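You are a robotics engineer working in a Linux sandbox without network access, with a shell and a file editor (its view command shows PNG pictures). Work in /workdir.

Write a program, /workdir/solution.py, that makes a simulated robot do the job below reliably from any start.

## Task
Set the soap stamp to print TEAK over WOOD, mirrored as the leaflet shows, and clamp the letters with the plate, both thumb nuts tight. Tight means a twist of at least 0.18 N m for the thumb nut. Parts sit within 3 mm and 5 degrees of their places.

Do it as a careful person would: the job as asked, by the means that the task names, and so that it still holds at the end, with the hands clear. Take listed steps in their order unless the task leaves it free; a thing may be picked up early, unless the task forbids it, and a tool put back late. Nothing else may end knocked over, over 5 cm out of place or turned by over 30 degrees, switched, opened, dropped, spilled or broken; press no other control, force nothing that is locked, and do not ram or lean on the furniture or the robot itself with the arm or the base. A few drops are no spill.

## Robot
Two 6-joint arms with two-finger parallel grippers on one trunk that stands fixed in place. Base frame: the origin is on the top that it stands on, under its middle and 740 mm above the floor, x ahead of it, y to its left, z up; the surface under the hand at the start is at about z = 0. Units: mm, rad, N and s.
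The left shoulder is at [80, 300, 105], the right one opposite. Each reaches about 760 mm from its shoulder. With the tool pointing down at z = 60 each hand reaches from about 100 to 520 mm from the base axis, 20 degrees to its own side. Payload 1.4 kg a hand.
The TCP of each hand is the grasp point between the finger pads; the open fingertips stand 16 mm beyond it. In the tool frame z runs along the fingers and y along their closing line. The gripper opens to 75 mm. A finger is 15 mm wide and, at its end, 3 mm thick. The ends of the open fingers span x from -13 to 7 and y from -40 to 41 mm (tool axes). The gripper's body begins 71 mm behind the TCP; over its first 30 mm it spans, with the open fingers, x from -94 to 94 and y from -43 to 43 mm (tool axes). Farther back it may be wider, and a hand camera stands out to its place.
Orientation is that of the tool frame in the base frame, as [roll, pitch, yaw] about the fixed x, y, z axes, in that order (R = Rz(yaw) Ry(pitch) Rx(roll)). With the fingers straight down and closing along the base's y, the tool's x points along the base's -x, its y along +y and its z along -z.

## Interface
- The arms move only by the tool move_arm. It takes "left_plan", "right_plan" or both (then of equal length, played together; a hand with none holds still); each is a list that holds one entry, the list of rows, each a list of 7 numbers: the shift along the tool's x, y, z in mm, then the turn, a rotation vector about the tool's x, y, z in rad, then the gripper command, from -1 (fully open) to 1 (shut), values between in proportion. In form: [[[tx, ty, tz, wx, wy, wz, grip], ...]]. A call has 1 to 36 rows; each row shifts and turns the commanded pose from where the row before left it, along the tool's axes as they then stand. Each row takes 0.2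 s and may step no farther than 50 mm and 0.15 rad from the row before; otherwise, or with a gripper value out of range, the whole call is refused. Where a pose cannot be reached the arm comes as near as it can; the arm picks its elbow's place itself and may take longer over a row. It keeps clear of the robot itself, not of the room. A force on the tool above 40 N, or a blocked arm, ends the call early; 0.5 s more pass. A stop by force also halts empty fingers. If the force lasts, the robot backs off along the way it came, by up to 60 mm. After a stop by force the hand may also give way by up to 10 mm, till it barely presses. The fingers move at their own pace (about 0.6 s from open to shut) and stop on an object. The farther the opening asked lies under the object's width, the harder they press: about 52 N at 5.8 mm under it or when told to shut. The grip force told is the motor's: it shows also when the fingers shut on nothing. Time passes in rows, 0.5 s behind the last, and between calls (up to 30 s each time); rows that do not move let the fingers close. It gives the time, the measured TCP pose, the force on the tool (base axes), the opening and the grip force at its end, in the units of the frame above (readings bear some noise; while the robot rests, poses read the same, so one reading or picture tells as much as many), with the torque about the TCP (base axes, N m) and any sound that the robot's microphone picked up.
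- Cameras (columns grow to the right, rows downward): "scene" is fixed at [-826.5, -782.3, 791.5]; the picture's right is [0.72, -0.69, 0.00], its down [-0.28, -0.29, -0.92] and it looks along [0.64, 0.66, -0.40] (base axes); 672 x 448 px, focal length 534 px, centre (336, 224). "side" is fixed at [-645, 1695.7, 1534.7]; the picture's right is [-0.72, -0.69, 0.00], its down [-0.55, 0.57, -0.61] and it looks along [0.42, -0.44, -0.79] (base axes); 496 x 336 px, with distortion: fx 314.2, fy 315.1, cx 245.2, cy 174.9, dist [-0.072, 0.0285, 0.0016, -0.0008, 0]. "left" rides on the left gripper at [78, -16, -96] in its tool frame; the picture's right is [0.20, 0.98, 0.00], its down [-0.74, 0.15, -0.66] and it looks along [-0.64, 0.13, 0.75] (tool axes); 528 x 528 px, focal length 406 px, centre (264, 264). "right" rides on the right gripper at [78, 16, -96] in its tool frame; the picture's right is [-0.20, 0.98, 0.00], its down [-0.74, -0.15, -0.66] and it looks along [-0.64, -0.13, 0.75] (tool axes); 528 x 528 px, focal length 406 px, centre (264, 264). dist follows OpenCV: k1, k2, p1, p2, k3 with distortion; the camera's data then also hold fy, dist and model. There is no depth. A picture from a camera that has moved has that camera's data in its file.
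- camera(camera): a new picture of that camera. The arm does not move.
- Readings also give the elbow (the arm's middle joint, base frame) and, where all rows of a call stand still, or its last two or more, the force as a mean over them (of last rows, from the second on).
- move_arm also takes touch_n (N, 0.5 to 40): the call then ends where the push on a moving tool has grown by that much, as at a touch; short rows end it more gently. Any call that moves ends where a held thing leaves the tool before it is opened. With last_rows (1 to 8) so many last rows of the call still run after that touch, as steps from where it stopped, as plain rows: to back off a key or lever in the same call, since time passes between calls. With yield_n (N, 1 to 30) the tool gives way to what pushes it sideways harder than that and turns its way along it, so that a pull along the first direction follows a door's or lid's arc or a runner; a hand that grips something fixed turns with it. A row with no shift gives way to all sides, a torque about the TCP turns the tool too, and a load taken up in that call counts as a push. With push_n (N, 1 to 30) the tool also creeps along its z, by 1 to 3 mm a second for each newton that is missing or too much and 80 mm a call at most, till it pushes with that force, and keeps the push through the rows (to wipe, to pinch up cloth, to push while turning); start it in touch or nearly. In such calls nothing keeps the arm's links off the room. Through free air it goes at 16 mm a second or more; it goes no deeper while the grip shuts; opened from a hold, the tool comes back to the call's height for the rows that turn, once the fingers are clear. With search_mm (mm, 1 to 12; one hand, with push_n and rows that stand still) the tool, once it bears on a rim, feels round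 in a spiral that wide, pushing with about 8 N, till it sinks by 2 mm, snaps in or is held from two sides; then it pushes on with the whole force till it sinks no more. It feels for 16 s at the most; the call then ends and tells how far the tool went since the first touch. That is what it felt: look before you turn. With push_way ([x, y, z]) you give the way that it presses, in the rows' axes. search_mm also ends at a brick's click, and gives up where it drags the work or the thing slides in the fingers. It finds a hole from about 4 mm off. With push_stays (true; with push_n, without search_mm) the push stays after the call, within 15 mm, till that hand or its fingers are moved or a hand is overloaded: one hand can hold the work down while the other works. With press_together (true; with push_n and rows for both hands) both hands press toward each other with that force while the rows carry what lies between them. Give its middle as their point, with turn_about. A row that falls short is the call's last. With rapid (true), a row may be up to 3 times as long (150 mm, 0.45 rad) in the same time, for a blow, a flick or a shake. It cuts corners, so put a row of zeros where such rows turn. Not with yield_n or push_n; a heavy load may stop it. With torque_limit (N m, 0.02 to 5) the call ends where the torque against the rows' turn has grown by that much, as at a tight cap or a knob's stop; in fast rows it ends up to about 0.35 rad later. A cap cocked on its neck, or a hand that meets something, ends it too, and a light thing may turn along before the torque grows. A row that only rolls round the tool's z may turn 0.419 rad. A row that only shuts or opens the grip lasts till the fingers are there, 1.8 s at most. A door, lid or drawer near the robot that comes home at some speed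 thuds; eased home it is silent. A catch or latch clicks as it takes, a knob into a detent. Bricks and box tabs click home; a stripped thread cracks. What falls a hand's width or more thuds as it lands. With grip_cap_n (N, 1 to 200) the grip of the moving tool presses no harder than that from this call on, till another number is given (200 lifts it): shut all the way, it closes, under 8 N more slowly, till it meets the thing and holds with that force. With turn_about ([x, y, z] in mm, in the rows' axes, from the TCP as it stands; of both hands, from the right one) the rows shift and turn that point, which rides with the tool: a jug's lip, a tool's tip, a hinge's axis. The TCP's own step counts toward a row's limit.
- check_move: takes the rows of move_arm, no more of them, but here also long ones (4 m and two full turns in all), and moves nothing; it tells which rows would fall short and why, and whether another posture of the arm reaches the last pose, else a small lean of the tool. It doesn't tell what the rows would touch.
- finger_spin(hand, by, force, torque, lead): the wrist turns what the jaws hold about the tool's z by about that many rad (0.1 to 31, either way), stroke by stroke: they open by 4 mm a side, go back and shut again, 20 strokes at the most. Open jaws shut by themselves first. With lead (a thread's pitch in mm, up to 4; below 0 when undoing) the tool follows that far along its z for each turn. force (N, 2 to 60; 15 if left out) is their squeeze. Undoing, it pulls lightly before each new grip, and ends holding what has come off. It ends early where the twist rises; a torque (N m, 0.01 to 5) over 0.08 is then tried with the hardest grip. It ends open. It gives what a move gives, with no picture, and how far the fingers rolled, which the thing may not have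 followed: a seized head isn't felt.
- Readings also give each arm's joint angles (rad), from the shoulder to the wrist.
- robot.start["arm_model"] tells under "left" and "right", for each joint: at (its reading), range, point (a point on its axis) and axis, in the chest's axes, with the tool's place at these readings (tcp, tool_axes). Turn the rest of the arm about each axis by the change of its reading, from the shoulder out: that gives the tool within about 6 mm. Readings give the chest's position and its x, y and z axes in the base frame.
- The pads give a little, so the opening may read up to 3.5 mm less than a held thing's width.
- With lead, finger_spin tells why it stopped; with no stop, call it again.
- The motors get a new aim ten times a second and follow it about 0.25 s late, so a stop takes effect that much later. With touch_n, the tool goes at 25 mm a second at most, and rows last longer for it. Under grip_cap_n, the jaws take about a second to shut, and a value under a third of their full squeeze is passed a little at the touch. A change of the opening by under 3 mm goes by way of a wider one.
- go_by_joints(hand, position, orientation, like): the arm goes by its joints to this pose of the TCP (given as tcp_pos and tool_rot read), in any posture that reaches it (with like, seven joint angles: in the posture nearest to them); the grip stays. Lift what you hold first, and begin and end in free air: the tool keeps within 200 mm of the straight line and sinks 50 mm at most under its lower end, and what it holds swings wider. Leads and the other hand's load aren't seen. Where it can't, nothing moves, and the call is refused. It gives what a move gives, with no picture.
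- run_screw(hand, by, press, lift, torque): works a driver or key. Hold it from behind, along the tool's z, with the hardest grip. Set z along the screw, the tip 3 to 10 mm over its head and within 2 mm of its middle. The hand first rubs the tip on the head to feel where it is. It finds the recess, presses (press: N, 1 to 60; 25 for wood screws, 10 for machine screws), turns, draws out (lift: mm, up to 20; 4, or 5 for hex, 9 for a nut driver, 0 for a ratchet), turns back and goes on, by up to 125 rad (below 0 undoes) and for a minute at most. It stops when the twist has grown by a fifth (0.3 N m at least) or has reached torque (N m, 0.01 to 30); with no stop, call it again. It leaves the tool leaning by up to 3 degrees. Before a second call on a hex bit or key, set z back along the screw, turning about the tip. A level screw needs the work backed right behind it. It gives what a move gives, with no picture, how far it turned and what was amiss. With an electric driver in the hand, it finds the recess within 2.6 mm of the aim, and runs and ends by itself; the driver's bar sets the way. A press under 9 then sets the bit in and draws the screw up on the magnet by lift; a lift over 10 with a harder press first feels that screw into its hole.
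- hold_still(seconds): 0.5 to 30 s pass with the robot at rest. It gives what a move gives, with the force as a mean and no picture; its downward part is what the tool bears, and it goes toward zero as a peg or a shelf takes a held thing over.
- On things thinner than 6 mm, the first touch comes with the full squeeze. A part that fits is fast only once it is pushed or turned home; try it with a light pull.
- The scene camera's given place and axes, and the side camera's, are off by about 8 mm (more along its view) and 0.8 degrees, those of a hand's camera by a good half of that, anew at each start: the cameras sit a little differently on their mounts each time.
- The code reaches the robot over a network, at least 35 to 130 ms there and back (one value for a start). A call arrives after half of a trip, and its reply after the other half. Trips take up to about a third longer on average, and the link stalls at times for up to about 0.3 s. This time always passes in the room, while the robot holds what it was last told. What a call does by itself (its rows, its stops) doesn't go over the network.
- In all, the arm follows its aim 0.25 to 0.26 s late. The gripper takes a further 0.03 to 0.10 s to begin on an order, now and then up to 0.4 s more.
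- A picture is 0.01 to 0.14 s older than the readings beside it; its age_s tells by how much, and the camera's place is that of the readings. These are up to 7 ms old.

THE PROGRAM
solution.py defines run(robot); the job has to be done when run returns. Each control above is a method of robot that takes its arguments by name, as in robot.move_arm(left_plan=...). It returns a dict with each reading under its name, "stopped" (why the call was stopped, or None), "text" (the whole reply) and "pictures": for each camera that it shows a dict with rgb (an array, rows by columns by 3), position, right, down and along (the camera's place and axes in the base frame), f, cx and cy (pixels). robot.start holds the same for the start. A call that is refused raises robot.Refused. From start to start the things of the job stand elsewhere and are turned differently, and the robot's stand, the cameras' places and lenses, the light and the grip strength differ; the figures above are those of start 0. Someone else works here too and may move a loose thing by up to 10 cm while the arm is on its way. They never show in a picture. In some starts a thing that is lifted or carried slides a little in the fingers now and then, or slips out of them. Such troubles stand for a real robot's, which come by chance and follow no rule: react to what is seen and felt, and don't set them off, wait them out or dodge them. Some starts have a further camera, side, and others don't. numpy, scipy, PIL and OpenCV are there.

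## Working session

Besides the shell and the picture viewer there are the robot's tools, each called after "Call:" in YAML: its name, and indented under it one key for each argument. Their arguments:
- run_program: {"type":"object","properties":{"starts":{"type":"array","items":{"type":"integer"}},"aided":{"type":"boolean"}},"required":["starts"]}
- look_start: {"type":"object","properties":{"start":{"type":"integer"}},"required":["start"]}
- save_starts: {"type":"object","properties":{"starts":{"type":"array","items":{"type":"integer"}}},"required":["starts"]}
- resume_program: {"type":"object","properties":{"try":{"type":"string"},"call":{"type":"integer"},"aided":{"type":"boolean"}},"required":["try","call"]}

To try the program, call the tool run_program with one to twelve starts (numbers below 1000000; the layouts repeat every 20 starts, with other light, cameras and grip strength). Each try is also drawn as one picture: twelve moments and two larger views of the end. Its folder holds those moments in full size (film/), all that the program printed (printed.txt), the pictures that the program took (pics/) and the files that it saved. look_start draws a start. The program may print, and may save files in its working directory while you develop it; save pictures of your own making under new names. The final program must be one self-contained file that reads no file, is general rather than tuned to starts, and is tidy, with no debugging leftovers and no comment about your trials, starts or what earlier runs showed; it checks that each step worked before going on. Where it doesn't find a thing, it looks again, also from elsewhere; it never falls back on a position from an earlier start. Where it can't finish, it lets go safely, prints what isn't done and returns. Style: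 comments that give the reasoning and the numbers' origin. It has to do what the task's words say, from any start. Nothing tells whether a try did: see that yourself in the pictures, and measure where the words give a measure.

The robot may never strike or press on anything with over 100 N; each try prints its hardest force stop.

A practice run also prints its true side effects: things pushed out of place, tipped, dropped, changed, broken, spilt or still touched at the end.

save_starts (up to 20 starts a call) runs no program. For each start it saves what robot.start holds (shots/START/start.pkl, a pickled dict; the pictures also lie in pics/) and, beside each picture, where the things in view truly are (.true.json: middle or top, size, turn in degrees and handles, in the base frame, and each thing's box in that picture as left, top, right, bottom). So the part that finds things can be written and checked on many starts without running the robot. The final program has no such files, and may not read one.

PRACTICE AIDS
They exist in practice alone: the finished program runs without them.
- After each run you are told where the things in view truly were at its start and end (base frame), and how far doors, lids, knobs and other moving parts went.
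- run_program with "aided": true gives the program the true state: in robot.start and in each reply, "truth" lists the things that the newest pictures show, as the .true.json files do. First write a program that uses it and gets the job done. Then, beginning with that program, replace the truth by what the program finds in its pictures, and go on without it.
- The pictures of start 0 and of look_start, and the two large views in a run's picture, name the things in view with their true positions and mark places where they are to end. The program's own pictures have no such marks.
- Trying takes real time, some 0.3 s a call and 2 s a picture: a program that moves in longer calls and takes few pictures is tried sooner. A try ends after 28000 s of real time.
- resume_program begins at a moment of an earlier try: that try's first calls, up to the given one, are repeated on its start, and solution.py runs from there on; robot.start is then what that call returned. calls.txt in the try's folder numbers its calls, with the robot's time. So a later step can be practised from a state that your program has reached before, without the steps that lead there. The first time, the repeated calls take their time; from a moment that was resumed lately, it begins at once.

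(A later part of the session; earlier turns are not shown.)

```bash
cd /workdir && cat src/i_job.py src/j_steps.py dev/hook.py dev/x1.py dev/ov.py
```

```text
# ----------------------------------------------------------------------------------------------
# Getting to know the bench, and taking and carrying things
# ----------------------------------------------------------------------------------------------

class Failure(Exception):
    """The job can't be finished."""


class Worker:
    """Both arms with their cameras: what every step of the job has in common."""

    def __init__(self, robot):
        self.robot, self.bench = robot, Bench()
        self.arms = [Arm(robot, side, self.bench) for side in ("right", "left")]
        self.holder_views = []      # arm, joint readings and fit of each calibration picture

    def go(self, arm, tool):
        for other in self.arms:
            if other is not arm:
                other.park()
        arm.travel(tool)

    # Calibration

    def survey(self):
        """Looks round from near the arms' bases, as the tall leaflet may stand anywhere farther out."""
        shots = []
        for arm in self.arms:
            own = [arm.shoot()]
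            for place in ((25, 240, 160), (50, 240, 160), (75, 240, 160), (65, 120, 140), (15, 120, 140),
                          (-25, 240, 160), (-5, 240, 160)):
                arm.travel(arm.facing(*place))
                own.append(arm.shoot())
            arm.hand = fit_fingers(own).frame
            for shot in own:
                arm.place_camera(shot)
            # The fingers are of a neutral dark grey.
            fingers = cv2.erode(own[0].finger_mask(), np.ones((9, 9), np.uint8)) > 0
            arm.white = np.median([shot.raw[fingers].mean(0) for shot in own], axis=0)
            for shot in own:
                shot.balance(arm.white)
            shots += [(arm, shot) for shot in own]
        score, holder = search_flat([shot for _, shot in shots], HOLDER, HOLDER_TOP, (350, 0), 350)[0]
        if score < 0.4:
            raise Failure("the holder is not to be seen")
        # The stamp faces the one who sets it.
        self.bench.set_holder(holder if holder[:2, 1] @ holder[:2, 3] > 0 else holder @ pose(rotation=turn(np.pi * Z)))
        for arm in self.arms[::-1]:
            shots += [(arm, shot) for shot in self.view_holder(arm)]
        plate = Thing(PLATE, self.bench.holder @ pose((0, RESTS_Y, RESTS_TOP - HOLDER_TOP)))
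        self.bench.things.append(plate)
        for arm, shot in shots:
            arm.place_camera(shot)
            self.bench.take_in(shot, shot.open_view())
        dbg("survey", self)  #DBG

    def view_holder(self, arm):
        """Calibrates an arm on pictures of the holder from five unlike poses."""
        shots, poses, good = [], [], 0
        while good < 5 and len(poses) < 9:
            _, tool = choose_view([arm], self.bench, self.bench.holder[:3, 3], earlier=poses, steepness=0.3)
            if tool is None:
                break
            poses.append(tool)
            self.go(arm, tool)
            shot = arm.shoot()
            shots.append(shot)
            guess = self.bench.holder
            if good < 2:
                guess = search_flat([shot], HOLDER, HOLDER_TOP, guess[:2, 3], 60)[0][1]
                guess = guess @ pose(rotation=turn(np.pi * Z * (guess[:3, 1] @ self.bench.holder[:3, 1] < 0)))
            fit = fit_shape(shot, HOLDER, shot.seen_from_here(guess), weights(10, 10, 15, 0.06, 0.06, 0.07), 25, restarts=12)
            dbg("fit", "calib", shot, HOLDER, fit)  #DBG
            if fit.share > 0.75 and fit.matched > 80:
                good += 1
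                self.holder_views.append((arm, shot.joints, fit))
                self.calibrate()
        if good < 2:
            raise Failure(f"the {arm.side} hand's camera does not make out the holder")
        return shots

    def calibrate(self):
        """Finds the joints' offsets and the holder's place that agree best with all its pictures."""
        spreads = np.tile(np.r_[[0.04] * 6, [1.5] * 3, [0.005] * 3], 2)
        # Beside the fit's own error there is the play of the joints: 0.5 mm and 0.003 rad.
        play = np.diag(np.square([0.5] * 3 + [0.003] * 3))
        roots = [np.linalg.cholesky(np.linalg.inv(np.linalg.inv(fit.information + 1e-6 * np.eye(6)) + play)).T
                 for _, _, fit in self.holder_views]

        def misses(values):
            holder = lying_flat(*values[24:26], HOLDER_TOP, values[26])
            errors = dict(zip(self.arms, values[:24].reshape(2, 12)))
            return np.concatenate([values[:24] / spreads] + [
                root @ difference(fit.frame, arm.hand @ inverse(arm.tool_at(joints, errors[arm])) @ holder)
                for root, (arm, joints, fit) in zip(roots, self.holder_views)])

        start = np.r_[self.arms[0].errors, self.arms[1].errors, self.bench.holder[:2, 3], yaw_of(self.bench.holder)]
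        values = least_squares(misses, start, loss="soft_l1", f_scale=2, x_scale=np.r_[spreads, 10, 10, 0.04], max_nfev=25).x
        for arm, errors in zip(self.arms, values[:24].reshape(2, 12)):
            arm.errors = errors
        self.bench.set_holder(lying_flat(*values[24:26], HOLDER_TOP, values[26]))
        dbg("calib", self, misses(values))  #DBG

    # Looking

    def look(self, arm, target=None):
        """Takes a picture and brings the bench up to date. Returns the target's sighting, if any."""
        shot = arm.shoot()
        return self.bench.take_in(shot, self.view_past_load(arm, shot), target)

    @staticmethod
    def view_past_load(arm, shot):
        if arm.held is None:
            return shot.open_view()
        return shot.open_view([(shot.hand @ inverse(arm.grip), arm.held.shape)], 13)

    def look_at(self, point, target=None, normal=Z, earlier=None):
        """Looks at a point with an empty hand, from elsewhere than the earlier poses, which it adds to."""
        earlier = [] if earlier is None else earlier
        arm, tool = choose_view(self.arms, self.bench, point, normal, earlier)
        if arm is None:
            return None
        earlier.append(tool)
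        self.go(arm, tool)
        if arm.width < FULL_OPENING - 5:
            arm.set_opening(FULL_OPENING)
        return self.look(arm, target)

    def seek(self, shape, letter=None):
        """A loose thing of that shape and letter. Reads doubtful letters, then searches the bench."""
        bench, poses = self.bench, []
        for _ in range(3):
            while True:
                things = bench.loose(shape)
                fitting = [t for t in things if shape is not BLOCK or t.letter == letter and t.legible > SURE]
                if fitting:
                    return max(fitting, key=lambda thing: (thing.upright, thing.worth))
                doubtful = [thing for thing in things if thing.legible <= SURE and len(thing.looks) < 3]
                if doubtful:
                    thing = max(doubtful, key=lambda t: (t.letter == letter, -len(t.looks), t.worth))
                    count = len(thing.looks)
                    self.look_at(thing.middle, thing, unit(thing.frame[:3, 2] + 0.3 * Z), thing.looks)
                    thing.looks += [np.eye(4)] * (len(thing.looks) == count)
                    continue
                # A block that lies with its letter turned away is stood up to be read.
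                lying = [thing for thing in things if thing.legible <= SURE and not thing.upright and thing.worth > 0.002]
                if lying:
                    return lying[0]
                cells = np.flatnonzero(~bench.searched)
                if not len(cells):
                    break
                cell = cells[np.linalg.norm(bench.cells[cells] - bench.last_loss, axis=1).argmin()]
                bench.searched[cell] = True
                self.look_at(bench.cells[cell], earlier=poses[-3:])
            bench.search_anew()
        raise Failure(f"no {letter or 'thumb nut'} is to be found")

    # Taking and setting down

    def take(self, thing, arm, grip, letter=None):
        """Closes in on a thing, looking anew at each stage since it may be moved meanwhile, and lifts it."""
        opening = GRIPS[thing.shape].opening
        expected = thing.frame
        above = arm.tool_at(arm.raised(arm.joints_for(drawn_back(expected @ grip)), hand_points(opening), 85)[-1])
        self.go(arm, above)
        arm.set_opening(50)
        for stage in range(5):
            sighting = self.look(arm, thing)
            if sighting is None:
                thing.worth = 0.0
                if thing in self.bench.things:
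                    thing.bad_grips.append((arm.side, expected @ grip))
                    self.look_at(thing.middle, thing, earlier=thing.looks)
                raise Setback("it is not where it was")
            thing.frame = nearest_twin(thing, expected)
            change = difference(expected, thing.frame)
            dbg("take", thing, sighting, change)  #DBG
            if norm(change[:3]) > 20 or norm(change[3:]) > 0.3 or thing.legible > SURE and thing.letter != letter:
                raise Setback("it lies otherwise than it seemed to")
            expected = thing.frame
            ready = drawn_back(expected @ grip)
            if stage and norm(difference(arm.tool, ready)[:3]) < 3:
                break
            if stage:
                arm.glide(ready)
            else:
                arm.set_opening(opening)
                arm.travel(ready)
        goal = expected @ grip
        if not np.isfinite(crowding(self.bench.obstacles(thing), hand_points(opening), goal, [], 0)):
            raise Setback("there is no room for the fingers")
        arm.glide(goal @ pose(-12 * Z), goal, pace=8)
        miss = difference(arm.tool, goal)
        if norm(miss[:3]) > 1.0:
            arm.glide(goal)
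        arm.set_opening(0)
        dbg("grip", arm, miss)  #DBG
        # The pads give: the opening may read up to 3.5 mm less than the width.
        if not -4.5 < arm.width - GRIPS[thing.shape].width < 2:
            thing.bad_grips.append((arm.side, goal))
            self.let_go(arm, opening + 8)
            raise Setback("the fingers did not close on it")
        arm.held, arm.grip = thing, inverse(expected) @ arm.tool
        self.bench.things.remove(thing)
        lifted = shifted(arm.tool, 12 * Z)
        arm.glide(lifted if arm.margin(lifted) > 0.01 else drawn_back(arm.tool))
        self.check_hold(arm, arm.shoot())

    def check_hold(self, arm, shot):
        """Measures how the thing lies in the fingers, since it may slide there or slip out."""
        shape = arm.held.shape
        guess = shot.hand @ inverse(arm.grip)
        # The pads fix it along their closing line and against turning about any other line.
        to_tool = np.kron(np.eye(2), arm.grip[:3, :3].T)
        everywhere = shot.blank() == 0
        for loose, reach in ((1, 8), (5, 35)):
            trust = to_tool.T @ weights(1.5 * loose, 1.0, 1.0 * loose, 0.02, 0.03 * loose, 0.02) @ to_tool
            fit = fit_shape(shot, shape, guess, trust, reach, everywhere, restarts=3 * loose)
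            dbg("fit", "hold", shot, shape, fit, guess)  #DBG
            if fit.share > 0.4 and arm.width > 5:
                arm.grip = inverse(fit.frame) @ shot.hand
                return
        raise Setback("the thing is not seen in the fingers")

    def let_go(self, arm, opening):
        """Opens the fingers where they are and draws them back."""
        if arm.held is not None:
            arm.held.frame, arm.held.worth = arm.tool @ inverse(arm.grip), 0.002
            self.bench.things.append(arm.held)
            arm.held = None
        arm.set_opening(opening)
        arm.glide(drawn_back(arm.tool))

    def set_down(self, arm, goal):
        """Sets what the hand holds on a free spot, chosen with the next grip in mind."""
        thing = arm.held
        for _ in range(4):
            planner = Planner(self.arms, self.bench, thing, goal)
            choice = planner.choose_spot([(arm, arm.grip, 0.0)])
            if choice is None:
                break
            tool = choice[2]
            self.go(arm, shifted(tool, 15 * Z))
            shot = arm.shoot()
            grip = arm.grip
            self.check_hold(arm, shot)
            self.bench.take_in(shot, self.view_past_load(arm, shot))
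            if (norm(difference(grip, arm.grip)[3:]) < 0.1
                    and np.isfinite(crowding(self.bench.obstacles(), arm.outline(planner.grips.opening), shifted(tool, 8 * Z), [], 0))):
                arm.glide(shifted(tool, 6 * Z))
                reply = arm.glide(shifted(tool, -10 * Z), pace=1.5, touch_n=4)
                dbg("down", arm, tool, reply)  #DBG
                self.let_go(arm, planner.grips.opening + 4)
                if thing.frame[2, 2] > 0.9:     # from an edge of its sole it drops upright
                    thing.frame = lying_flat(*thing.frame[:2, 3], self.bench.ground_at(thing.middle), yaw_of(thing.frame))
                thing.looks, thing.bad_grips = [], []
                return
        raise Failure("there is no free spot to set a part down")

    def fetch(self, shape, goal, letter=None):
        """Returns an arm that holds such a thing in a grip that can bring it to the goal."""
        for _ in range(5):
            thing = self.seek(shape, letter)
            plan = Planner(self.arms, self.bench, thing, goal).choose_grip()
            dbg("plan", thing, plan)  #DBG
            if plan is None:
                self.look_at(thing.middle, thing, earlier=thing.looks)
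                raise Setback("no hand can take it")
            arm, grip, direct = plan
            self.take(thing, arm, grip, letter)
            if direct and (shape is not BLOCK or thing.legible > SURE):
                return arm
            self.set_down(arm, goal)
        raise Setback("it does not come to lie well in the hand")


def nearest_twin(thing, frame):
    """Of the frames in which the thing looks the same, the one nearest to this frame."""
    count = {NUT: 12, PLATE: 2}.get(thing.shape, 2 if thing.letter == "O" or thing.legible <= SURE else 1)
    twins = [thing.frame @ pose(rotation=turn(2 * np.pi * i / count * Z)) for i in range(count)]
    return min(twins, key=lambda twin: norm(difference(frame, twin)[3:]))
# ----------------------------------------------------------------------------------------------
# The steps of the leaflet
# ----------------------------------------------------------------------------------------------

class Job(Worker):

    def see_holder(self, arm, shot, guess=None):
        """The holder's frame as this picture has it, with the arm's present error in it."""
        covering = [(shot.seen_from_here(thing.frame), thing.shape) for thing in self.bench.things]
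        covering += [(shot.hand @ inverse(arm.grip), arm.held.shape)] if arm.held else []
        guess = shot.seen_from_here(self.bench.holder if guess is None else guess)
        fit = fit_shape(shot, HOLDER, guess, weights(2, 2, 2, 0.012, 0.012, 0.012), 14, shot.open_view(covering), restarts=6)
        dbg("fit", "holder", shot, HOLDER, fit, guess)  #DBG
        if fit.share < 0.6 or fit.matched < 30:
            raise Setback("the holder is not made out")
        return shot.camera @ fit.frame

    def set_letter(self, letter, x, y):
        bench = self.bench
        pockets = [pose((x, y, -POCKET_DEPTH), turn(np.pi * half * Z)) for half in range(1 + (letter == "O"))]
        # The block comes down beside its pocket, on the side where no letter stands yet.
        beside = moved_by(18 * Z - 7 * bench.holder[:3, 0])
        goal = Goal([bench.holder @ pocket for pocket in pockets], [moved_by(10 * Z), beside], BODY + 7, 26 * DEG)
        arm = self.fetch(BLOCK, goal, letter)
        tools = np.array(goal.frames) @ arm.grip
        pocket = pockets[arm.margin(tools).argmax()]
        self.go(arm, beside(bench.holder @ pocket @ arm.grip))
        holder = None
        for stage in range(5):
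            shot = arm.shoot()
            self.check_hold(arm, shot)
            holder = self.see_holder(arm, shot, holder)
            over = holder @ pose((POCKET_DEPTH + 2.5) * Z) @ pocket
            miss = difference(over, arm.tool @ inverse(arm.grip))
            dbg("note", "over", miss[:3], miss[3:] / DEG)  #DBG
            if norm(miss[:2]) < 0.45 and norm(miss[3:]) < 1.2 * DEG:
                break
            arm.glide(over @ arm.grip, pace=6)

        def depth():
            return -apply(inverse(holder), (arm.tool @ inverse(arm.grip))[:3, 3])[2]

        reply = arm.glide(holder @ pose(-2.5 * Z) @ pocket @ arm.grip, pace=2, touch_n=6)
        dbg("note", "down", depth(), arm.force, reply["stopped"], reply["text"][:200])  #DBG
        if depth() < POCKET_DEPTH - 2:
            way = arm.aim[:3, :3].T @ -Z
            reply = arm.send([[0] * 6 + [arm.order]] * 5, push_n=10, search_mm=3, push_way=[float(v) for v in arm.tool[:3, :3].T @ -Z])
            dbg("note", "search", depth(), arm.force, reply["stopped"], reply["text"][:300])  #DBG
        shot = arm.shoot()
        self.check_hold(arm, shot)
        holder = self.see_holder(arm, shot, holder)
        miss = difference(holder @ pocket, arm.tool @ inverse(arm.grip))
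        dbg("note", "in", miss[:3], miss[3:] / DEG, arm.force)  #DBG
        thing = arm.held
        self.let_go(arm, goal.opening)
        thing.frame, thing.in_place = bench.holder @ pocket, True


def run(robot):
    job = Job(robot)
    job.survey()
    for slot in SLOTS:
        for _ in range(3):
            try:
                job.set_letter(*slot)
                break
            except Setback as setback:
                dbg("note", "SETBACK", setback)  #DBG
                if any(arm.held for arm in job.arms):
                    raise
    for arm in job.arms:
        arm.park()
# ---- development hook (never in the final program) ----
import pickle,time,sys,traceback,os
np.set_printoptions(precision=2,suppress=True,linewidth=200)
_L=dict(calls=0,pics=0,t=0,truth={},n=0,t0=time.time());_out=None;MAXPICS=260
def P(*a):
    print('[c%d p%d t%.0f]'%(_L['calls'],_L['pics'],_L['t']),*[round(x,2) if isinstance(x,float) else x for x in a],file=_out,flush=True)
class Spy:
    def __init__(s,r): s.r=r;s.start=r.start;s.Refused=r.Refused;s.see(r.start)
    def see(s,o):
        _L['t']=o.get('time',_L['t'])
        if o.get('truth'):
            names={t['name'] for t in o['truth']}
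            for t in o['truth']:
                k=[k for k,v in _L['truth'].items() if v['name']==t['name'] and (t['name'] not in('thumb nut','letter o block') or norm(np.subtract(v['centre'],t['centre']))<20)]
                _L['truth'][k[0] if k else len(_L['truth'])]=t
    def __getattr__(s,n):
        def f(**k):
            if _L['pics']>MAXPICS: raise SystemExit('budget')
            o=getattr(s.r,n)(**k);_L['calls']+=1;_L['pics']+=len(o.get('pictures') or {});s.see(o)
            extra=[l for l in o['text'].split('\n') if not l.startswith(('time:','left_','right_','chest')) and l.strip() and 'joints allow' not in l]
            if n!='camera' and (o.get('stopped') or extra): P(n,'stop:',o.get('stopped'),'|',' / '.join(extra)[:420])
            return o
        return f
def _near(thing):
    key='block' if thing.shape is BLOCK else 'nut' if thing.shape is NUT else 'plate'
    c=[t for t in _L['truth'].values() if key in t['name']]
    if not c: return ''
    t=min(c,key=lambda t:norm(thing.middle-t['centre']));return f"| true {t['name'][6:9]} d={np.round(thing.middle-t['centre'],1)} yaw {t['yaw']} tilt {t['tilt']}"
def _th(t): return f"{t.shape.colour} {t.letter} {t.legible:.2f} w{t.worth*1e3:.1f} {t.middle.round()} yaw {yaw_of(t.frame)/DEG:.0f} tilt {np.arccos(np.clip(t.frame[2,2],-1,1))/DEG:.0f} {_near(t)}"
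def _draw(tag,shot,shape,frame,text):
    k=2;im=cv2.resize(np.clip(shot.rgb[:,:,::-1],0,255).astype('u1'),None,fx=k,fy=k,interpolation=cv2.INTER_CUBIC)
    m=match_edges(shot,shape,frame,shot.blank()==0,2,True)
    if m is not None:
        u=shot.project(frame,m[0]);res=((m[1]-u)*m[2]).sum(1)
        for p,e in zip(u,res): cv2.circle(im,tuple(np.round(((p+.5)*k-.5)*16).astype(int)),18,(0,255,0) if abs(e)<.9 else (0,0,255),-1,cv2.LINE_AA,4)
    im=im[::-1,::-1].copy();cv2.putText(im,f"p{_L['pics']} {tag} {text}",(4,30),0,1,(0,255,255),2)
    _L['n']+=1;cv2.imwrite(f"o{_L['pics']:03d}_{tag}.jpg",im,[cv2.IMWRITE_JPEG_QUALITY,80])
def dbg(what,*a):
    if what=='note': P(*a)
    elif what=='fit':
        tag,shot,shape,fit=a[:4];d=difference(a[4],fit.frame) if len(a)>4 else np.zeros(6)
        P('  fit',tag,'%.2f'%fit.share,fit.matched,d[:3],d[3:]/DEG);_draw(tag,shot,shape,fit.frame,'%.2f'%fit.share)
    elif what=='calib':
        j,m=a
        if len(j.holder_views)%5==0: P('calib rms %.2f'%np.sqrt((m**2).mean()),j.bench.holder[:2,3],yaw_of(j.bench.holder)/DEG,*[np.r_[x.errors[:6]/DEG,x.errors[6:9]].round(1) for x in j.arms])
    elif what=='survey':
        for t in a[0].bench.things: P(' ',_th(t))
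    elif what=='plan':
        t,p=a;P('PLAN',_th(t))
        if p: T=t.frame@p[1];P('    ',p[0].side,'direct' if p[2] else 'relay','grip',p[1][:3,3].round(1),'z',p[1][:3,2].round(2),'joints',(p[0].joints_for(T)/DEG).round(),'cpu %.0f'%time.process_time())
    elif what=='take': P('  take',a[0].letter,'%.2f s%.2f d%.0f'%(a[1].legible,a[1].share,a[1].distance),a[2][:3],a[2][3:]/DEG,_near(a[0]))
    elif what=='grip': P('  grip w',a[0].width,'miss',a[1][:3],a[1][3:]/DEG,'f',a[0].force)
    elif what=='down': P('  down at',a[1][:3,3].round(),'dz',a[0].tool[2,3]-a[1][2,3],'f',a[0].force)
_run=run
def run(robot):
    global _out
    _out=open('log.txt','w')
    try: _run(Spy(robot))
    except BaseException: P(traceback.format_exc());print(traceback.format_exc()[-300:])
    P('END real %.0f cpu %.0f'%(time.time()-_L['t0'],time.process_time()))
def _run(robot):
    job=Job(robot);arm=job.arms[1];job.arms[0].park()
    base=pose((400,110,95),turn(-np.pi/2*Z)@turn(-8*DEG*Y)@DOWN)
    arm.travel(base);arm.set_opening(0);LOG=[]
    def rec(tag,r):
        q=np.array(r['left_joint angles'])[[0,1,3,4,5,6]];LOG.append((tag,r['time'],arm.aim.copy(),arm.reading.copy(),q))
        P(tag,'aim',arm.aim[:3,3]-base[:3,3],'err',arm.reading[:3,3]-arm.aim[:3,3],turn_vector(arm.reading@inverse(arm.aim))/DEG,'dq',(q-backward('left',arm.aim))/DEG)
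    def step(d,n=1,z=0,tag='step',**k):
        v=arm.aim[:3,:3].T@np.array(d,float)/n
        rec(tag,arm.send([[*v,0,0,0,1]]*n+[[0,0,0,0,0,0,1]]*z,**k))
    for _ in range(4): step((0,0,0),tag='zero')
    for _ in range(2):
        r=robot.hold_still(seconds=1);arm.take_readings(r);rec('hold',r)
    arm.shoot();rec('cam',r)
    for ax in(X,Y,Z):
        for s in(1,1,1,1,-1,-1,-1,-1): step(ax*s*.7,z=1)
    arm.shoot();rec('cam',r)
    for k in range(5): step(10*Z,2,tag='up');step(-10*Z,5,1,tag='down')
    for k in range(3): step(10*Z,2,tag='up');step(-10*Z,15,1,tag='downslow')
    for k in range(3): step(8*X,2,tag='side');step(-8*X,5,1,tag='back')
    for k in range(3): step(-8*X,2,tag='side');step(8*X,5,1,tag='back2')
    pickle.dump(LOG,open('log.pkl','wb'))
import sys,glob,cv2,numpy as np
# ov.py run  n[:tag] ... [crop=x0,y0,x1,y1] [w=400] [cols=4]
run=sys.argv[1];o=dict(a.split('=') for a in sys.argv[2:] if '=' in a);ims=[]
x0,y0,x1,y1=map(int,o.get('crop','0,0,1056,1056').split(','));w=int(o.get('w',400));cols=int(o.get('cols',4))
for a in sys.argv[2:]:
    if '=' in a: continue
    n,_,tag=a.partition(':');fs=sorted(glob.glob(f'/workdir/runs/{run}/o{int(n):03d}_{tag or "*"}.jpg'))
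    for f in fs or [None]:
        if f: im=cv2.imread(f)
        else:
            P=sorted(glob.glob(f'/workdir/runs/{run}/pics/*.png'),key=lambda p:int(p.split('/')[-1].split('_')[0]));P=[p for p in P if not p.split('/')[-1].startswith('000')]
            im=cv2.resize(cv2.imread(P[int(n)-1]),(1056,1056),interpolation=cv2.INTER_CUBIC)[::-1,::-1]
        im=np.clip(255*(im/255.)**float(o.get('g',1)),0,255).astype('u1')
        im=cv2.resize(im[y0:y1,x0:x1],(w,w*(y1-y0)//(x1-x0)),interpolation=cv2.INTER_AREA);cv2.putText(im,f.split('/')[-1][:-4] if f else n,(2,14),0,.5,(0,255,255),1);ims.append(im)
h=ims[0].shape[0];cols=min(cols,len(ims));M=np.zeros((-(-len(ims)//cols)*h,cols*w,3),'u1')
for k,i in enumerate(ims): M[k//cols*h:k//cols*h+h,k%cols*w:k%cols*w+w]=i
cv2.imwrite('/workdir/pics/m.png',M)
```

View /workdir/start0/pics/000_scene.png

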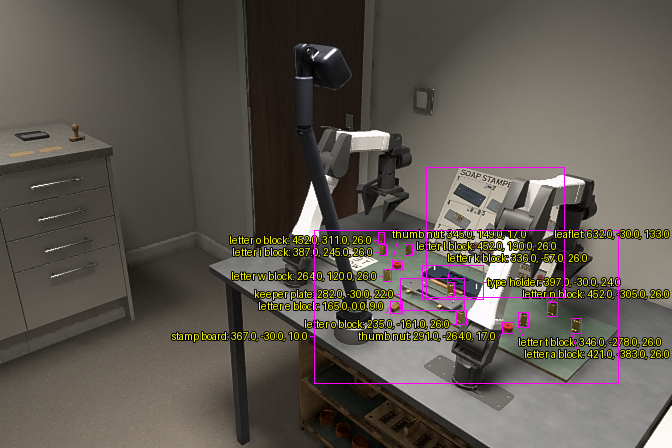

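```bash
cd /workdir && ls runs && cut -c1-210 runs/008_start1/log.txt | head -70
```

```text
002_start1
003_start0
004_start0
005_start0
006_start0
006_start10
006_start3
006_start8
007_start1
007_start4
008_start1
008_start4
[c4 p0 t9] zero aim [-0. -0. -0.] err [ 0.1  0.9 -0.1] [-0.02 -0.09  0.02] dq [-0.07 -0.17  0.25 -0.12  0.1   0.01]
[c5 p0 t9] zero aim [-0. -0. -0.] err [ 0.   0.9 -0.1] [-0.02 -0.09  0.02] dq [-0.07 -0.17  0.25 -0.12  0.1   0.01]
[c6 p0 t10] zero aim [-0. -0. -0.] err [ 0.   0.9 -0.1] [-0.02 -0.09  0.02] dq [-0.07 -0.17  0.25 -0.12  0.1   0.01]
[c7 p0 t11] zero aim [-0. -0. -0.] err [ 0.   0.9 -0.1] [-0.02 -0.09  0.02] dq [-0.07 -0.17  0.25 -0.12  0.1   0.01]
[c8 p0 t12] hold aim [-0. -0. -0.] err [ 0.   0.9 -0.1] [-0.02  0.03  0.01] dq [-0.07 -0.17  0.25 -0.12  0.1   0.01]
[c9 p0 t14] hold aim [-0. -0. -0.] err [ 0.   0.9 -0.2] [-0.02  0.03  0.01] dq [-0.07 -0.17  0.25 -0.12  0.1   0.01]
[c10 p1 t14] cam aim [-0. -0. -0.] err [-0.4   1.34 -0.05] [0.11 0.05 0.05] dq [-0.07 -0.17  0.25 -0.12  0.1   0.01]
[c11 p1 t15] step aim [ 0.7 -0.  -0. ] err [0.  1.5 0.8] [-0.02 -0.09  0.14] dq [-0.19 -0.32  0.24 -0.14  0.11 -0.05]
[c12 p1 t16] step aim [ 1.4 -0.  -0. ] err [0.1 0.6 1.2] [-0.08 -0.2   0.04] dq [-0.02 -0.24  0.17 -0.1   0.11  0.  ]
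[c13 p1 t17] step aim [ 2.1 -0.  -0. ] err [0.2 1.2 0.4] [-0.02 -0.2   0.15] dq [-0.08 -0.33  0.28 -0.18  0.12 -0.06]
[c14 p1 t18] step aim [ 2.8 -0.  -0. ] err [-0.5  1.2  0.4] [-0.02 -0.2   0.15] dq [-0.03 -0.48  0.5  -0.26  0.12 -0.01]
[c15 p1 t19] step aim [ 2.1 -0.  -0. ] err [0.2 1.1 0.3] [-0.02 -0.2   0.15] dq [-0.08 -0.33  0.28 -0.18  0.12 -0.06]
[c16 p1 t20] step aim [ 1.4 -0.  -0. ] err [0.1 0.6 0.1] [-0.02 -0.09  0.02] dq [-0.02 -0.18  0.17 -0.1   0.11 -0.11]
[c17 p1 t21] step aim [ 0.7 -0.  -0. ] err [0.9 0.6 0.1] [-0.02 -0.09  0.02] dq [-0.07 -0.04 -0.05 -0.14  0.11 -0.16]
[c18 p1 t22] step aim [-0. -0. -0.] err [ 0.6  0.8 -0.4] [0.09 0.03 0.01] dq [-0.13  0.06  0.13 -0.06  0.1  -0.22]
[c19 p1 t23] step aim [-0.   0.7 -0. ] err [ 0.6  0.1 -0.4] [0.09 0.03 0.01] dq [-0.04  0.14  0.   -0.03  0.11 -0.13]
[c20 p1 t24] step aim [-0.   1.4 -0. ] err [ 0.9  0.  -0.6] [0.09 0.03 0.12] dq [-0.07  0.23 -0.13 -0.05  0.12 -0.05]
[c21 p1 t24] step aim [-0.   2.1 -0. ] err [ 0.9 -0.7 -0.6] [0.09 0.03 0.12] dq [ 0.02  0.32 -0.14 -0.02  0.12  0.04]
[c22 p1 t26] step aim [-0.   2.8 -0. ] err [ 0.1 -0.5 -0.3] [0.09 0.03 0.12] dq [ 0.1   0.06 -0.09  0.01  0.13  0.13]
[c23 p1 t26] step aim [-0.   2.1 -0. ] err [ 0.3 -0.3 -0.2] [0.09 0.03 0.01] dq [ 0.02  0.09 -0.08 -0.02  0.12  0.04]
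[c24 p1 t27] step aim [-0.   1.4 -0. ] err [ 0.3  0.4 -0.2] [-0.02  0.03  0.01] dq [-0.07 -0.    0.05 -0.05  0.12 -0.05]
[c25 p1 t28] step aim [-0.   0.7 -0. ] err [0.7 0.4 0.4] [-0.02 -0.09  0.02] dq [-0.04  0.03 -0.11 -0.03  0.11 -0.02]
[c26 p1 t29] step aim [-0. -0. -0.] err [0.3 0.  0.2] [-0.02 -0.2  -0.07] dq [ 0.05 -0.06  0.13 -0.12  0.1  -0.1 ]
[c27 p1 t30] step aim [-0.  -0.   0.7] err [0.5 0.  0.7] [-0.08 -0.2  -0.07] dq [-0.07 -0.06  0.01 -0.1   0.1  -0.1 ]
[c28 p1 t31] step aim [-0.  -0.   1.4] err [0.5 0.  0. ] [-0.08 -0.2  -0.07] dq [-0.07 -0.06  0.17 -0.26  0.1  -0.1 ]
[c29 p1 t32] step aim [-0.  -0.   2.1] err [ 0.3 -0.7  0.5] [-0.08 -0.2  -0.07] dq [ 0.05 -0.06 -0.02 -0.14  0.1   0.01]
[c30 p1 t33] step aim [-0.  -0.   2.8] err [-0.1  0.1  0. ] [-0.02 -0.09  0.02] dq [ 0.05 -0.06  0.09 -0.07  0.1   0.01]
[c31 p1 t34] step aim [-0.  -0.   2.1] err [-0.1  0.1  0.6] [-0.02 -0.09  0.02] dq [ 0.05 -0.06 -0.07  0.09  0.1   0.01]
[c32 p1 t35] step aim [-0.  -0.   1.4] err [-0.1  0.1  1.3] [-0.02 -0.09  0.02] dq [ 0.05 -0.06 -0.24  0.25  0.1   0.01]
[c33 p1 t36] step aim [-0.  -0.   0.7] err [-0.2  0.2  1.1] [0.09 0.03 0.01] dq [ 0.05 -0.06 -0.22  0.18  0.1   0.01]
[c34 p1 t37] step aim [-0. -0. -0.] err [-0.4  0.5  0.5] [0.09 0.03 0.01] dq [-0.07 -0.06 -0.1   0.17  0.1   0.01]
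[c35 p2 t37] cam aim [-0. -0. -0.] err [-0.86  0.9   0.76] [0.15 0.13 0.02] dq [-0.07 -0.17  0.25 -0.12  0.1   0.01]
[c36 p2 t38] up aim [-0. -0. 10.] err [-0.2  0.4  0.2] [-0.02 -0.09  0.02] dq [-0.07 -0.11  0.19 -0.01  0.1   0.01]
[c37 p2 t40] down aim [-0. -0. -0.] err [-0.4  0.   0. ] [-0.02  0.03  0.01] dq [ 0.05 -0.06  0.13 -0.06  0.1   0.01]
[c38 p2 t41] up aim [-0. -0. 10.] err [-0.2  0.3 -0.9] [-0.02 -0.09  0.02] dq [ 0.05 -0.11  0.37 -0.35  0.1   0.01]
[c39 p2 t42] down aim [-0. -0. -0.] err [-0.1  0.4  0.6] [-0.02  0.03  0.01] dq [-0.07 -0.06  0.02  0.06  0.1   0.01]
[c40 p2 t43] up aim [-0. -0. 10.] err [ 1.2  0.2 -0.4] [-0.02 -0.2   0.04] dq [-0.07  0.06  0.08 -0.24  0.1   0.01]
[c41 p2 t45] down aim [-0. -0. -0.] err [0.6 0.9 0. ] [0.09 0.03 0.12] dq [-0.13  0.11 -0.15  0.06  0.1  -0.1 ]
[c42 p2 t46] up aim [-0. -0. 10.] err [ 0.4  0.6 -1.2] [0.09 0.03 0.01] dq [-0.07  0.    0.31 -0.24  0.1   0.01]
[c43 p2 t48] down aim [-0. -0. -0.] err [-1.   0.1 -0.3] [ 0.09  0.03 -0.11] dq [ 0.05 -0.17  0.3  -0.12  0.1   0.01]
[c44 p2 t49] up aim [-0. -0. 10.] err [ 0.8  0.5 -0.6] [-0.08 -0.2   0.04] dq [-0.07  0.    0.19 -0.35  0.1   0.01]
[c45 p2 t50] down aim [-0. -0. -0.] err [ 0.5  0.6 -0.1] [0.09 0.03 0.12] dq [-0.07  0.06  0.02 -0.06  0.1   0.01]
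[c46 p2 t51] up aim [-0. -0. 10.] err [ 0.2  0.3 -0.6] [-0.02 -0.09  0.02] dq [-0.07  0.    0.31 -0.24  0.1   0.01]
[c47 p2 t55] downslow aim [-0. -0. -0.] err [-0.7  0.9 -1.3] [0.09 0.03 0.01] dq [ 0.05 -0.17  0.53 -0.35  0.1   0.01]
[c48 p2 t56] up aim [-0. -0. 10.] err [-1.8 -0.3 -2.7] [ 0.09  0.03 -0.11] dq [ 0.27 -0.34  1.11 -0.75  0.1   0.07]
[c49 p2 t60] downslow aim [-0. -0. -0.] err [0.6 0.9 0. ] [0.09 0.03 0.12] dq [-0.13  0.06 -0.1   0.06  0.1   0.01]
[c50 p2 t61] up aim [-0. -0. 10.] err [ 0.7  0.4 -0.5] [-0.02 -0.09  0.14] dq [-0.07  0.    0.19 -0.35  0.1   0.01]
[c51 p2 t65] downslow aim [-0. -0. -0.] err [ 0.   0.4 -1.6] [0.09 0.03 0.01] dq [-0.07 -0.06  0.42 -0.46  0.1   0.01]
[c52 p2 t66] side aim [ 8. -0. -0.] err [ 0.8 -0.1 -2.4] [-0.02 -0.2   0.04] dq [ 0.07  0.    0.58 -0.76  0.15  0.09]
[c53 p2 t67] back aim [-0. -0. -0.] err [ 0.6  0.9 -2. ] [ 0.09 -0.09 -0.09] dq [-0.13 -0.06  0.42 -0.46  0.1  -0.33]
[c54 p2 t68] side aim [ 8. -0. -0.] err [ 1.2  0.6 -1.4] [-0.02 -0.2   0.04] dq [-0.16  0.    0.41 -0.58  0.15 -0.14]
[c55 p2 t70] back aim [-0. -0. -0.] err [ 1.6  0.3 -2.1] [ 0.09  0.03 -0.11] dq [-0.13  0.34  0.02 -0.35  0.1  -0.22]
[c56 p2 t71] side aim [ 8. -0. -0.] err [ 0.5 -0.2 -1.7] [-0.02 -0.2   0.04] dq [ 0.07 -0.06  0.53 -0.58  0.15  0.09]
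[c57 p2 t73] back aim [-0. -0. -0.] err [-0.2  0.6 -2.2] [ 0.09  0.03 -0.11] dq [ 0.05 -0.06  0.65 -0.46  0.1  -0.1 ]
[c58 p2 t74] side aim [-8. -0. -0.] err [-0.6  0.3 -2. ] [ 0.15  0.09 -0.12] dq [ 0.    0.    0.49 -0.4   0.06 -0.15]
[c59 p2 t75] back2 aim [-0. -0. -0.] err [ 1.1  1.6 -1.7] [-0.02 -0.2   0.1 ] dq [-0.24 -0.17  0.65 -0.63  0.1  -0.1 ]
[c60 p2 t76] side aim [-8. -0. -0.] err [ 0.7  1.1 -2.5] [ 0.09  0.09 -0.12] dq [-0.17  0.23  0.37 -0.4   0.06 -0.32]
[c61 p2 t78] back2 aim [-0. -0. -0.] err [-1.2 -0.4 -2.4] [-0.02 -0.09  0.02] dq [ 0.16 -0.29  0.93 -0.86  0.1   0.18]
[c62 p2 t79] side aim [-8. -0. -0.] err [-0.5  1.  -2.3] [ 0.09  0.09 -0.12] dq [-0.05 -0.11  0.66 -0.4   0.06 -0.15]
[c63 p2 t81] back2 aim [-0. -0. -0.] err [-0.6  1.6 -1.1] [-0.02 -0.09  0.08] dq [-0.13 -0.46  0.93 -0.63  0.1   0.01]
[c63 p2 t81] END real 95 cpu 1
```

```bash
cd /workdir && cut -c1-230 runs/007_start1/log.txt | head -130
```

```text
[c2 p1 t3] move_arm stop: None | right joints allow a turn about the tool's z of: [2.094, -2.094]
[c4 p2 t6] move_arm stop: None | right joints allow a turn about the tool's z of: [2.094, -2.094]
[c6 p3 t8] move_arm stop: None | right joints allow a turn about the tool's z of: [2.094, -2.094]
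[c8 p4 t11] move_arm stop: None | right joints allow a turn about the tool's z of: [1.571, -1.571]
[c10 p5 t14] move_arm stop: None | right joints allow a turn about the tool's z of: [1.571, -1.571]
[c12 p6 t17] move_arm stop: None | right joints allow a turn about the tool's z of: [2.094, -2.094]
[c14 p7 t19] move_arm stop: None | right joints allow a turn about the tool's z of: [2.094, -2.094]
[c17 p9 t22] move_arm stop: None | left joints allow a turn about the tool's z of: [2.094, -2.094]
[c19 p10 t25] move_arm stop: None | left joints allow a turn about the tool's z of: [2.094, -2.094]
[c21 p11 t28] move_arm stop: None | left joints allow a turn about the tool's z of: [2.094, -2.094]
[c23 p12 t30] move_arm stop: None | left joints allow a turn about the tool's z of: [1.571, -1.571]
[c25 p13 t33] move_arm stop: None | left joints allow a turn about the tool's z of: [1.571, -1.571]
[c27 p14 t36] move_arm stop: None | left joints allow a turn about the tool's z of: [2.094, -2.094]
[c29 p15 t39] move_arm stop: None | left joints allow a turn about the tool's z of: [2.094, -2.094]
[c31 p16 t41] move_arm stop: None | right joints allow a turn about the tool's z of: [2.094, -2.094]
[c32 p16 t47] move_arm stop: None | left joints allow a turn about the tool's z of: [0.175, -4.014]
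[c33 p17 t47]   fit calib 0.96 171 [0. 0. 0.] [0. 0. 0.]
[c34 p17 t54] move_arm stop: None | left joints allow a turn about the tool's z of: [3.491, -0.524]
[c35 p18 t54]   fit calib 0.94 178 [0. 0. 0.] [0. 0. 0.]
[c36 p18 t59] move_arm stop: None | left joints allow a turn about the tool's z of: [1.745, -2.269]
[c37 p19 t59]   fit calib 0.99 219 [0. 0. 0.] [0. 0. 0.]
[c38 p19 t63] move_arm stop: None | left joints allow a turn about the tool's z of: [2.443, -1.745]
[c39 p20 t63]   fit calib 0.94 234 [0. 0. 0.] [0. 0. 0.]
[c40 p20 t68] move_arm stop: None | left joints allow a turn about the tool's z of: [4.014, -0.175]
[c41 p21 t68]   fit calib 0.92 175 [0. 0. 0.] [0. 0. 0.]
[c41 p21 t68] calib rms 0.61 [395.35  71.64] -90.63 [0. 0. 0. 0. 0. 0. 0. 0. 0.] [ 0.   0.2 -0.1  0.6  0.9 -0.2  1.6 -1.4 -0.1]
[c42 p21 t72] move_arm stop: None | left joints allow a turn about the tool's z of: [2.094, -2.094]
[c43 p21 t79] move_arm stop: None | right joints allow a turn about the tool's z of: [0.873, -0.175]
[c44 p22 t79]   fit calib 1.00 209 [0. 0. 0.] [0. 0. 0.]
[c45 p22 t87] move_arm stop: None | right joints allow a turn about the tool's z of: [0.175, -4.014]
[c46 p22 t88] move_arm stop: None | right joints allow a turn about the tool's z of: [0.175, -4.014]
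[c47 p23 t88]   fit calib 0.96 192 [0. 0. 0.] [0. 0. 0.]
[c48 p23 t92] move_arm stop: None | right joints allow a turn about the tool's z of: [1.396, -2.793]
[c49 p24 t92]   fit calib 0.98 269 [0. 0. 0.] [0. 0. 0.]
[c50 p24 t97] move_arm stop: None | right joints allow a turn about the tool's z of: [2.967, -1.047]
[c51 p25 t97]   fit calib 1.00 198 [0. 0. 0.] [0. 0. 0.]
[c52 p25 t101] move_arm stop: None | right joints allow a turn about the tool's z of: [1.92, -2.269]
[c53 p26 t101]   fit calib 0.97 271 [0. 0. 0.] [0. 0. 0.]
[c53 p26 t101] calib rms 0.97 [397.    71.49] -89.54 [-1.1  0.6 -0.   0.8 -1.8  0.2  1.7  1.6 -0.9] [-0.1  0.3 -0.5  0.8  1.   0.8  1.8 -0.7  0.8]
[c53 p26 t101]   steel None 0.00 w0.0 [282.  71.  22.] yaw -90 tilt 0 | true  pl d=[ 0.   0.6 -0.5] yaw -90.0 tilt 0
[c53 p26 t101]   brass N 0.36 w4.2 [ 445. -207.   22.] yaw 92 tilt 0 | true  n  d=[-7.4 -2.  -4. ] yaw -90.0 tilt 0
[c53 p26 t101]   red None 0.00 w3.5 [ 420. -296.   14.] yaw -9 tilt 0 | true nut d=[-6.  -1.6 -2.9] yaw 138.0 tilt 0
[c53 p26 t101]   brass T 0.35 w3.7 [ 347. -193.   23.] yaw 105 tilt 0 | true  t  d=[-9.1 -0.2 -2.7] yaw 103.0 tilt 0
[c53 p26 t101]   brass A 0.38 w4.2 [ 259. -161.   26.] yaw -0 tilt 1 | true  a  d=[-3.7  2.8  0.1] yaw -3.0 tilt 0
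[c53 p26 t101]   brass None 0.00 w2.2 [ 507. -138.   18.] yaw 105 tilt 97 | true  d  d=[-4.4  4.5 -8.5] yaw 102.0 tilt 0
[c53 p26 t101]   brass L 0.29 w4.8 [448. 294.  26.] yaw -90 tilt 1 | true  l  d=[-4.3  4.1  0.4] yaw -90.0 tilt 0
[c53 p26 t101]   brass I 0.24 w4.7 [384. 349.  23.] yaw 91 tilt 1 | true  i  d=[-2.5  3.7 -2.7] yaw 90.0 tilt 0
[c53 p26 t101]   brass E 0.32 w3.7 [293. 324.  24.] yaw -3 tilt 1 | true  e  d=[-2.2  2.4 -1.8] yaw -4.0 tilt 0
[c53 p26 t101]   brass W 0.52 w3.6 [255. 268.  25.] yaw -17 tilt 1 | true  w  d=[-2.6  3.  -0.7] yaw -19.0 tilt 0
[c53 p26 t101]   red None 0.00 w3.1 [342. 304.  17.] yaw 3 tilt 1 | true nut d=[-2.4  2.5 -0.5] yaw -29.0 tilt 0
[c53 p26 t101]   brass O 0.10 w3.7 [245. 192.  25.] yaw 97 tilt 0 | true  o  d=[-2.4  1.6 -1. ] yaw -82.0 tilt 0
[c53 p26 t101]   brass K 0.05 w2.9 [463. 239.  26.] yaw 163 tilt 1 | true  k  d=[-1.8  2.2 -0.2] yaw 164.0 tilt 0
[c53 p26 t101] PLAN brass T 0.35 w3.7 [ 347. -193.   23.] yaw 105 tilt 0 | true  t  d=[-9.1 -0.2 -2.7] yaw 103.0 tilt 0
[c53 p26 t101]      right direct grip [ 5.8 -0.  34.4] z [-0.41  0.   -0.91] joints [ 27.  12. 110.  62. 115. 102.] cpu 10
[c54 p26 t112] move_arm stop: None | right joints allow a turn about the tool's z of: [0.175, -4.014]
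[c55 p26 t114] move_arm stop: None | right joints allow a turn about the tool's z of: [0.175, -4.014]
[c56 p27 t114]   take T 0.05 s0.98 d183 [-2.95 -4.52 -1.09] [ 1.52 -0.17 -0.77] | true  t  d=[-3.5 -1.8 -3.8] yaw 103.0 tilt 0
[c57 p27 t115] move_arm stop: None | right joints allow a turn about the tool's z of: [0.175, -4.014]
[c58 p27 t116] move_arm stop: None | right joints allow a turn about the tool's z of: [0.175, -4.014]
[c59 p28 t116]   take T 0.03 s0.89 d171 [0.01 0.4  0.22] [ 0.89 -0.06 -2.25] | true  t  d=[-3.7 -1.8 -3.6] yaw 103.0 tilt 0
[c60 p28 t118] move_arm stop: None | right joints allow a turn about the tool's z of: [0.175, -4.014]
[c62 p29 t122] move_arm stop: None | right joints allow a turn about the tool's z of: [0.349, -4.014]
[c63 p29 t123] move_arm stop: None | right joints allow a turn about the tool's z of: [0.349, -4.014]
[c64 p30 t123] SETBACK it is not where it was
[c65 p30 t128] move_arm stop: None | right joints allow a turn about the tool's z of: [2.094, -2.094]
[c66 p30 t133] move_arm stop: None | left joints allow a turn about the tool's z of: [1.047, -3.142]
[c68 p31 t140] move_arm stop: None | left joints allow a turn about the tool's z of: [3.84, -0.349]
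[c70 p32 t148] move_arm stop: None | left joints allow a turn about the tool's z of: [1.047, -0.175]
[c72 p33 t155] move_arm stop: None | left joints allow a turn about the tool's z of: [3.316, -1.047]
[c74 p34 t162] move_arm stop: None | left joints allow a turn about the tool's z of: [0.349, -3.84]
[c76 p35 t168] move_arm stop: None | left joints allow a turn about the tool's z of: [2.094, -2.094]
[c77 p35 t173] move_arm stop: None | right joints allow a turn about the tool's z of: [3.665, -0.349]
[c79 p36 t176] move_arm stop: None | right joints allow a turn about the tool's z of: [2.967, -1.047]
[c81 p37 t182] move_arm stop: None | right joints allow a turn about the tool's z of: [0.698, -0.698]
[c83 p38 t190] move_arm stop: None | right joints allow a turn about the tool's z of: [4.014, -0.175]
[c85 p39 t196] move_arm stop: None | right joints allow a turn about the tool's z of: [2.094, -2.094]
[c86 p39 t202] move_arm stop: None | left joints allow a turn about the tool's z of: [0.0, -4.363]
[c88 p40 t209] move_arm stop: None | left joints allow a turn about the tool's z of: [2.094, -2.094]
[c89 p40 t213] move_arm stop: None | right joints allow a turn about the tool's z of: [2.618, -1.571]
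[c91 p41 t217] move_arm stop: None | right joints allow a turn about the tool's z of: [2.094, -2.094]
[c92 p41 t221] move_arm stop: None | left joints allow a turn about the tool's z of: [3.665, -0.524]
[c94 p42 t223] move_arm stop: None | left joints allow a turn about the tool's z of: [3.84, -0.349]
[c96 p43 t226] move_arm stop: None | left joints allow a turn about the tool's z of: [3.491, -0.698]
[c98 p44 t231] move_arm stop: None | left joints allow a turn about the tool's z of: [2.094, -2.094]
[c99 p44 t235] move_arm stop: None | right joints allow a turn about the tool's z of: [0.175, -0.524]
[c101 p45 t240] move_arm stop: None | right joints allow a turn about the tool's z of: [2.094, -2.094]
[c102 p45 t243] move_arm stop: None | left joints allow a turn about the tool's z of: [3.316, -1.047]
[c104 p46 t247] move_arm stop: None | left joints allow a turn about the tool's z of: [2.094, -2.094]
[c105 p46 t253] move_arm stop: None | right joints allow a turn about the tool's z of: [3.84, -0.349]
[c107 p47 t256] move_arm stop: None | right joints allow a turn about the tool's z of: [4.014, -0.175]
[c109 p48 t263] move_arm stop: None | right joints allow a turn about the tool's z of: [0.349, -0.873]
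[c111 p49 t268] move_arm stop: None | right joints allow a turn about the tool's z of: [2.094, -2.094]
[c112 p49 t272] move_arm stop: None | left joints allow a turn about the tool's z of: [3.665, -0.524]
[c114 p50 t276] move_arm stop: None | left joints allow a turn about the tool's z of: [2.094, -2.094]
[c115 p50 t280] move_arm stop: None | right joints allow a turn about the tool's z of: [0.175, -0.349]
[c117 p51 t284] move_arm stop: None | right joints allow a turn about the tool's z of: [0.873, -3.316]
[c119 p52 t288] move_arm stop: None | right joints allow a turn about the tool's z of: [2.094, -2.094]
[c120 p52 t292] move_arm stop: None | left joints allow a turn about the tool's z of: [3.665, -0.698]
[c122 p53 t296] move_arm stop: None | left joints allow a turn about the tool's z of: [2.094, -2.094]
[c123 p53 t302] move_arm stop: None | right joints allow a turn about the tool's z of: [4.014, -0.175]
[c125 p54 t310] move_arm stop: None | right joints allow a turn about the tool's z of: [0.175, -0.349]
[c126 p54 t311] move_arm stop: None | right joints allow a turn about the tool's z of: [0.175, -0.349]
[c128 p55 t316] move_arm stop: None | right joints allow a turn about the tool's z of: [2.094, -2.094]
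[c129 p55 t320] move_arm stop: None | left joints allow a turn about the tool's z of: [3.84, -0.524]
[c131 p56 t323] move_arm stop: None | left joints allow a turn about the tool's z of: [3.316, -0.873]
[c133 p57 t326] move_arm stop: None | left joints allow a turn about the tool's z of: [4.014, -0.349]
[c135 p58 t333] move_arm stop: None | left joints allow a turn about the tool's z of: [1.047, -3.491]
[c137 p59 t336] move_arm stop: None | left joints allow a turn about the tool's z of: [0.524, -3.665]
[c139 p60 t344] move_arm stop: None | left joints allow a turn about the tool's z of: [3.316, -1.047]
[c141 p61 t347] move_arm stop: None | left joints allow a turn about the tool's z of: [2.094, -2.094]
[c142 p61 t352] move_arm stop: None | right joints allow a turn about the tool's z of: [0.349, -0.873]
[c144 p62 t357] move_arm stop: None | right joints allow a turn about the tool's z of: [2.094, -2.094]
[c145 p62 t361] move_arm stop: None | left joints allow a turn about the tool's z of: [3.665, -0.524]
[c147 p63 t365] move_arm stop: None | left joints allow a turn about the tool's z of: [2.094, -2.094]
[c148 p63 t370] move_arm stop: None | right joints allow a turn about the tool's z of: [0.349, -0.349]
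[c150 p64 t378] move_arm stop: None | right joints allow a turn about the tool's z of: [0.349, -3.665]
[c152 p65 t386] move_arm stop: None | right joints allow a turn about the tool's z of: [3.491, -0.698]
[c154 p66 t392] move_arm stop: None | right joints allow a turn about the tool's z of: [0.873, -3.316]
[c156 p67 t396] move_arm stop: None | right joints allow a turn about the tool's z of: [2.094, -2.094]
[c157 p67 t400] move_arm stop: None | left joints allow a turn about the tool's z of: [3.665, -0.698]
[c159 p68 t405] move_arm stop: None | left joints allow a turn about the tool's z of: [2.094, -2.094]
[c160 p68 t410] move_arm stop: None | right joints allow a turn about the tool's z of: [4.014, -0.175]
[c162 p69 t418] move_arm stop: None | right joints allow a turn about the tool's z of: [0.175, -0.349]
[c163 p69 t419] move_arm stop: None | right joints allow a turn about the tool's z of: [0.175, -0.349]
[c165 p70 t424] move_arm stop: None | right joints allow a turn about the tool's z of: [2.094, -2.094]
[c166 p70 t428] move_arm stop: None | left joints allow a turn about the tool's z of: [3.84, -0.524]
[c168 p71 t431] move_arm stop: None | left joints allow a turn about the tool's z of: [3.316, -0.873]
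[c170 p72 t434] move_arm stop: None | left joints allow a turn about the tool's z of: [4.014, -0.349]
[c172 p73 t441] move_arm stop: None | left joints allow a turn about the tool's z of: [1.047, -3.491]
[c174 p74 t444] move_arm stop: None | left joints allow a turn about the tool's z of: [0.873, -3.491]
```

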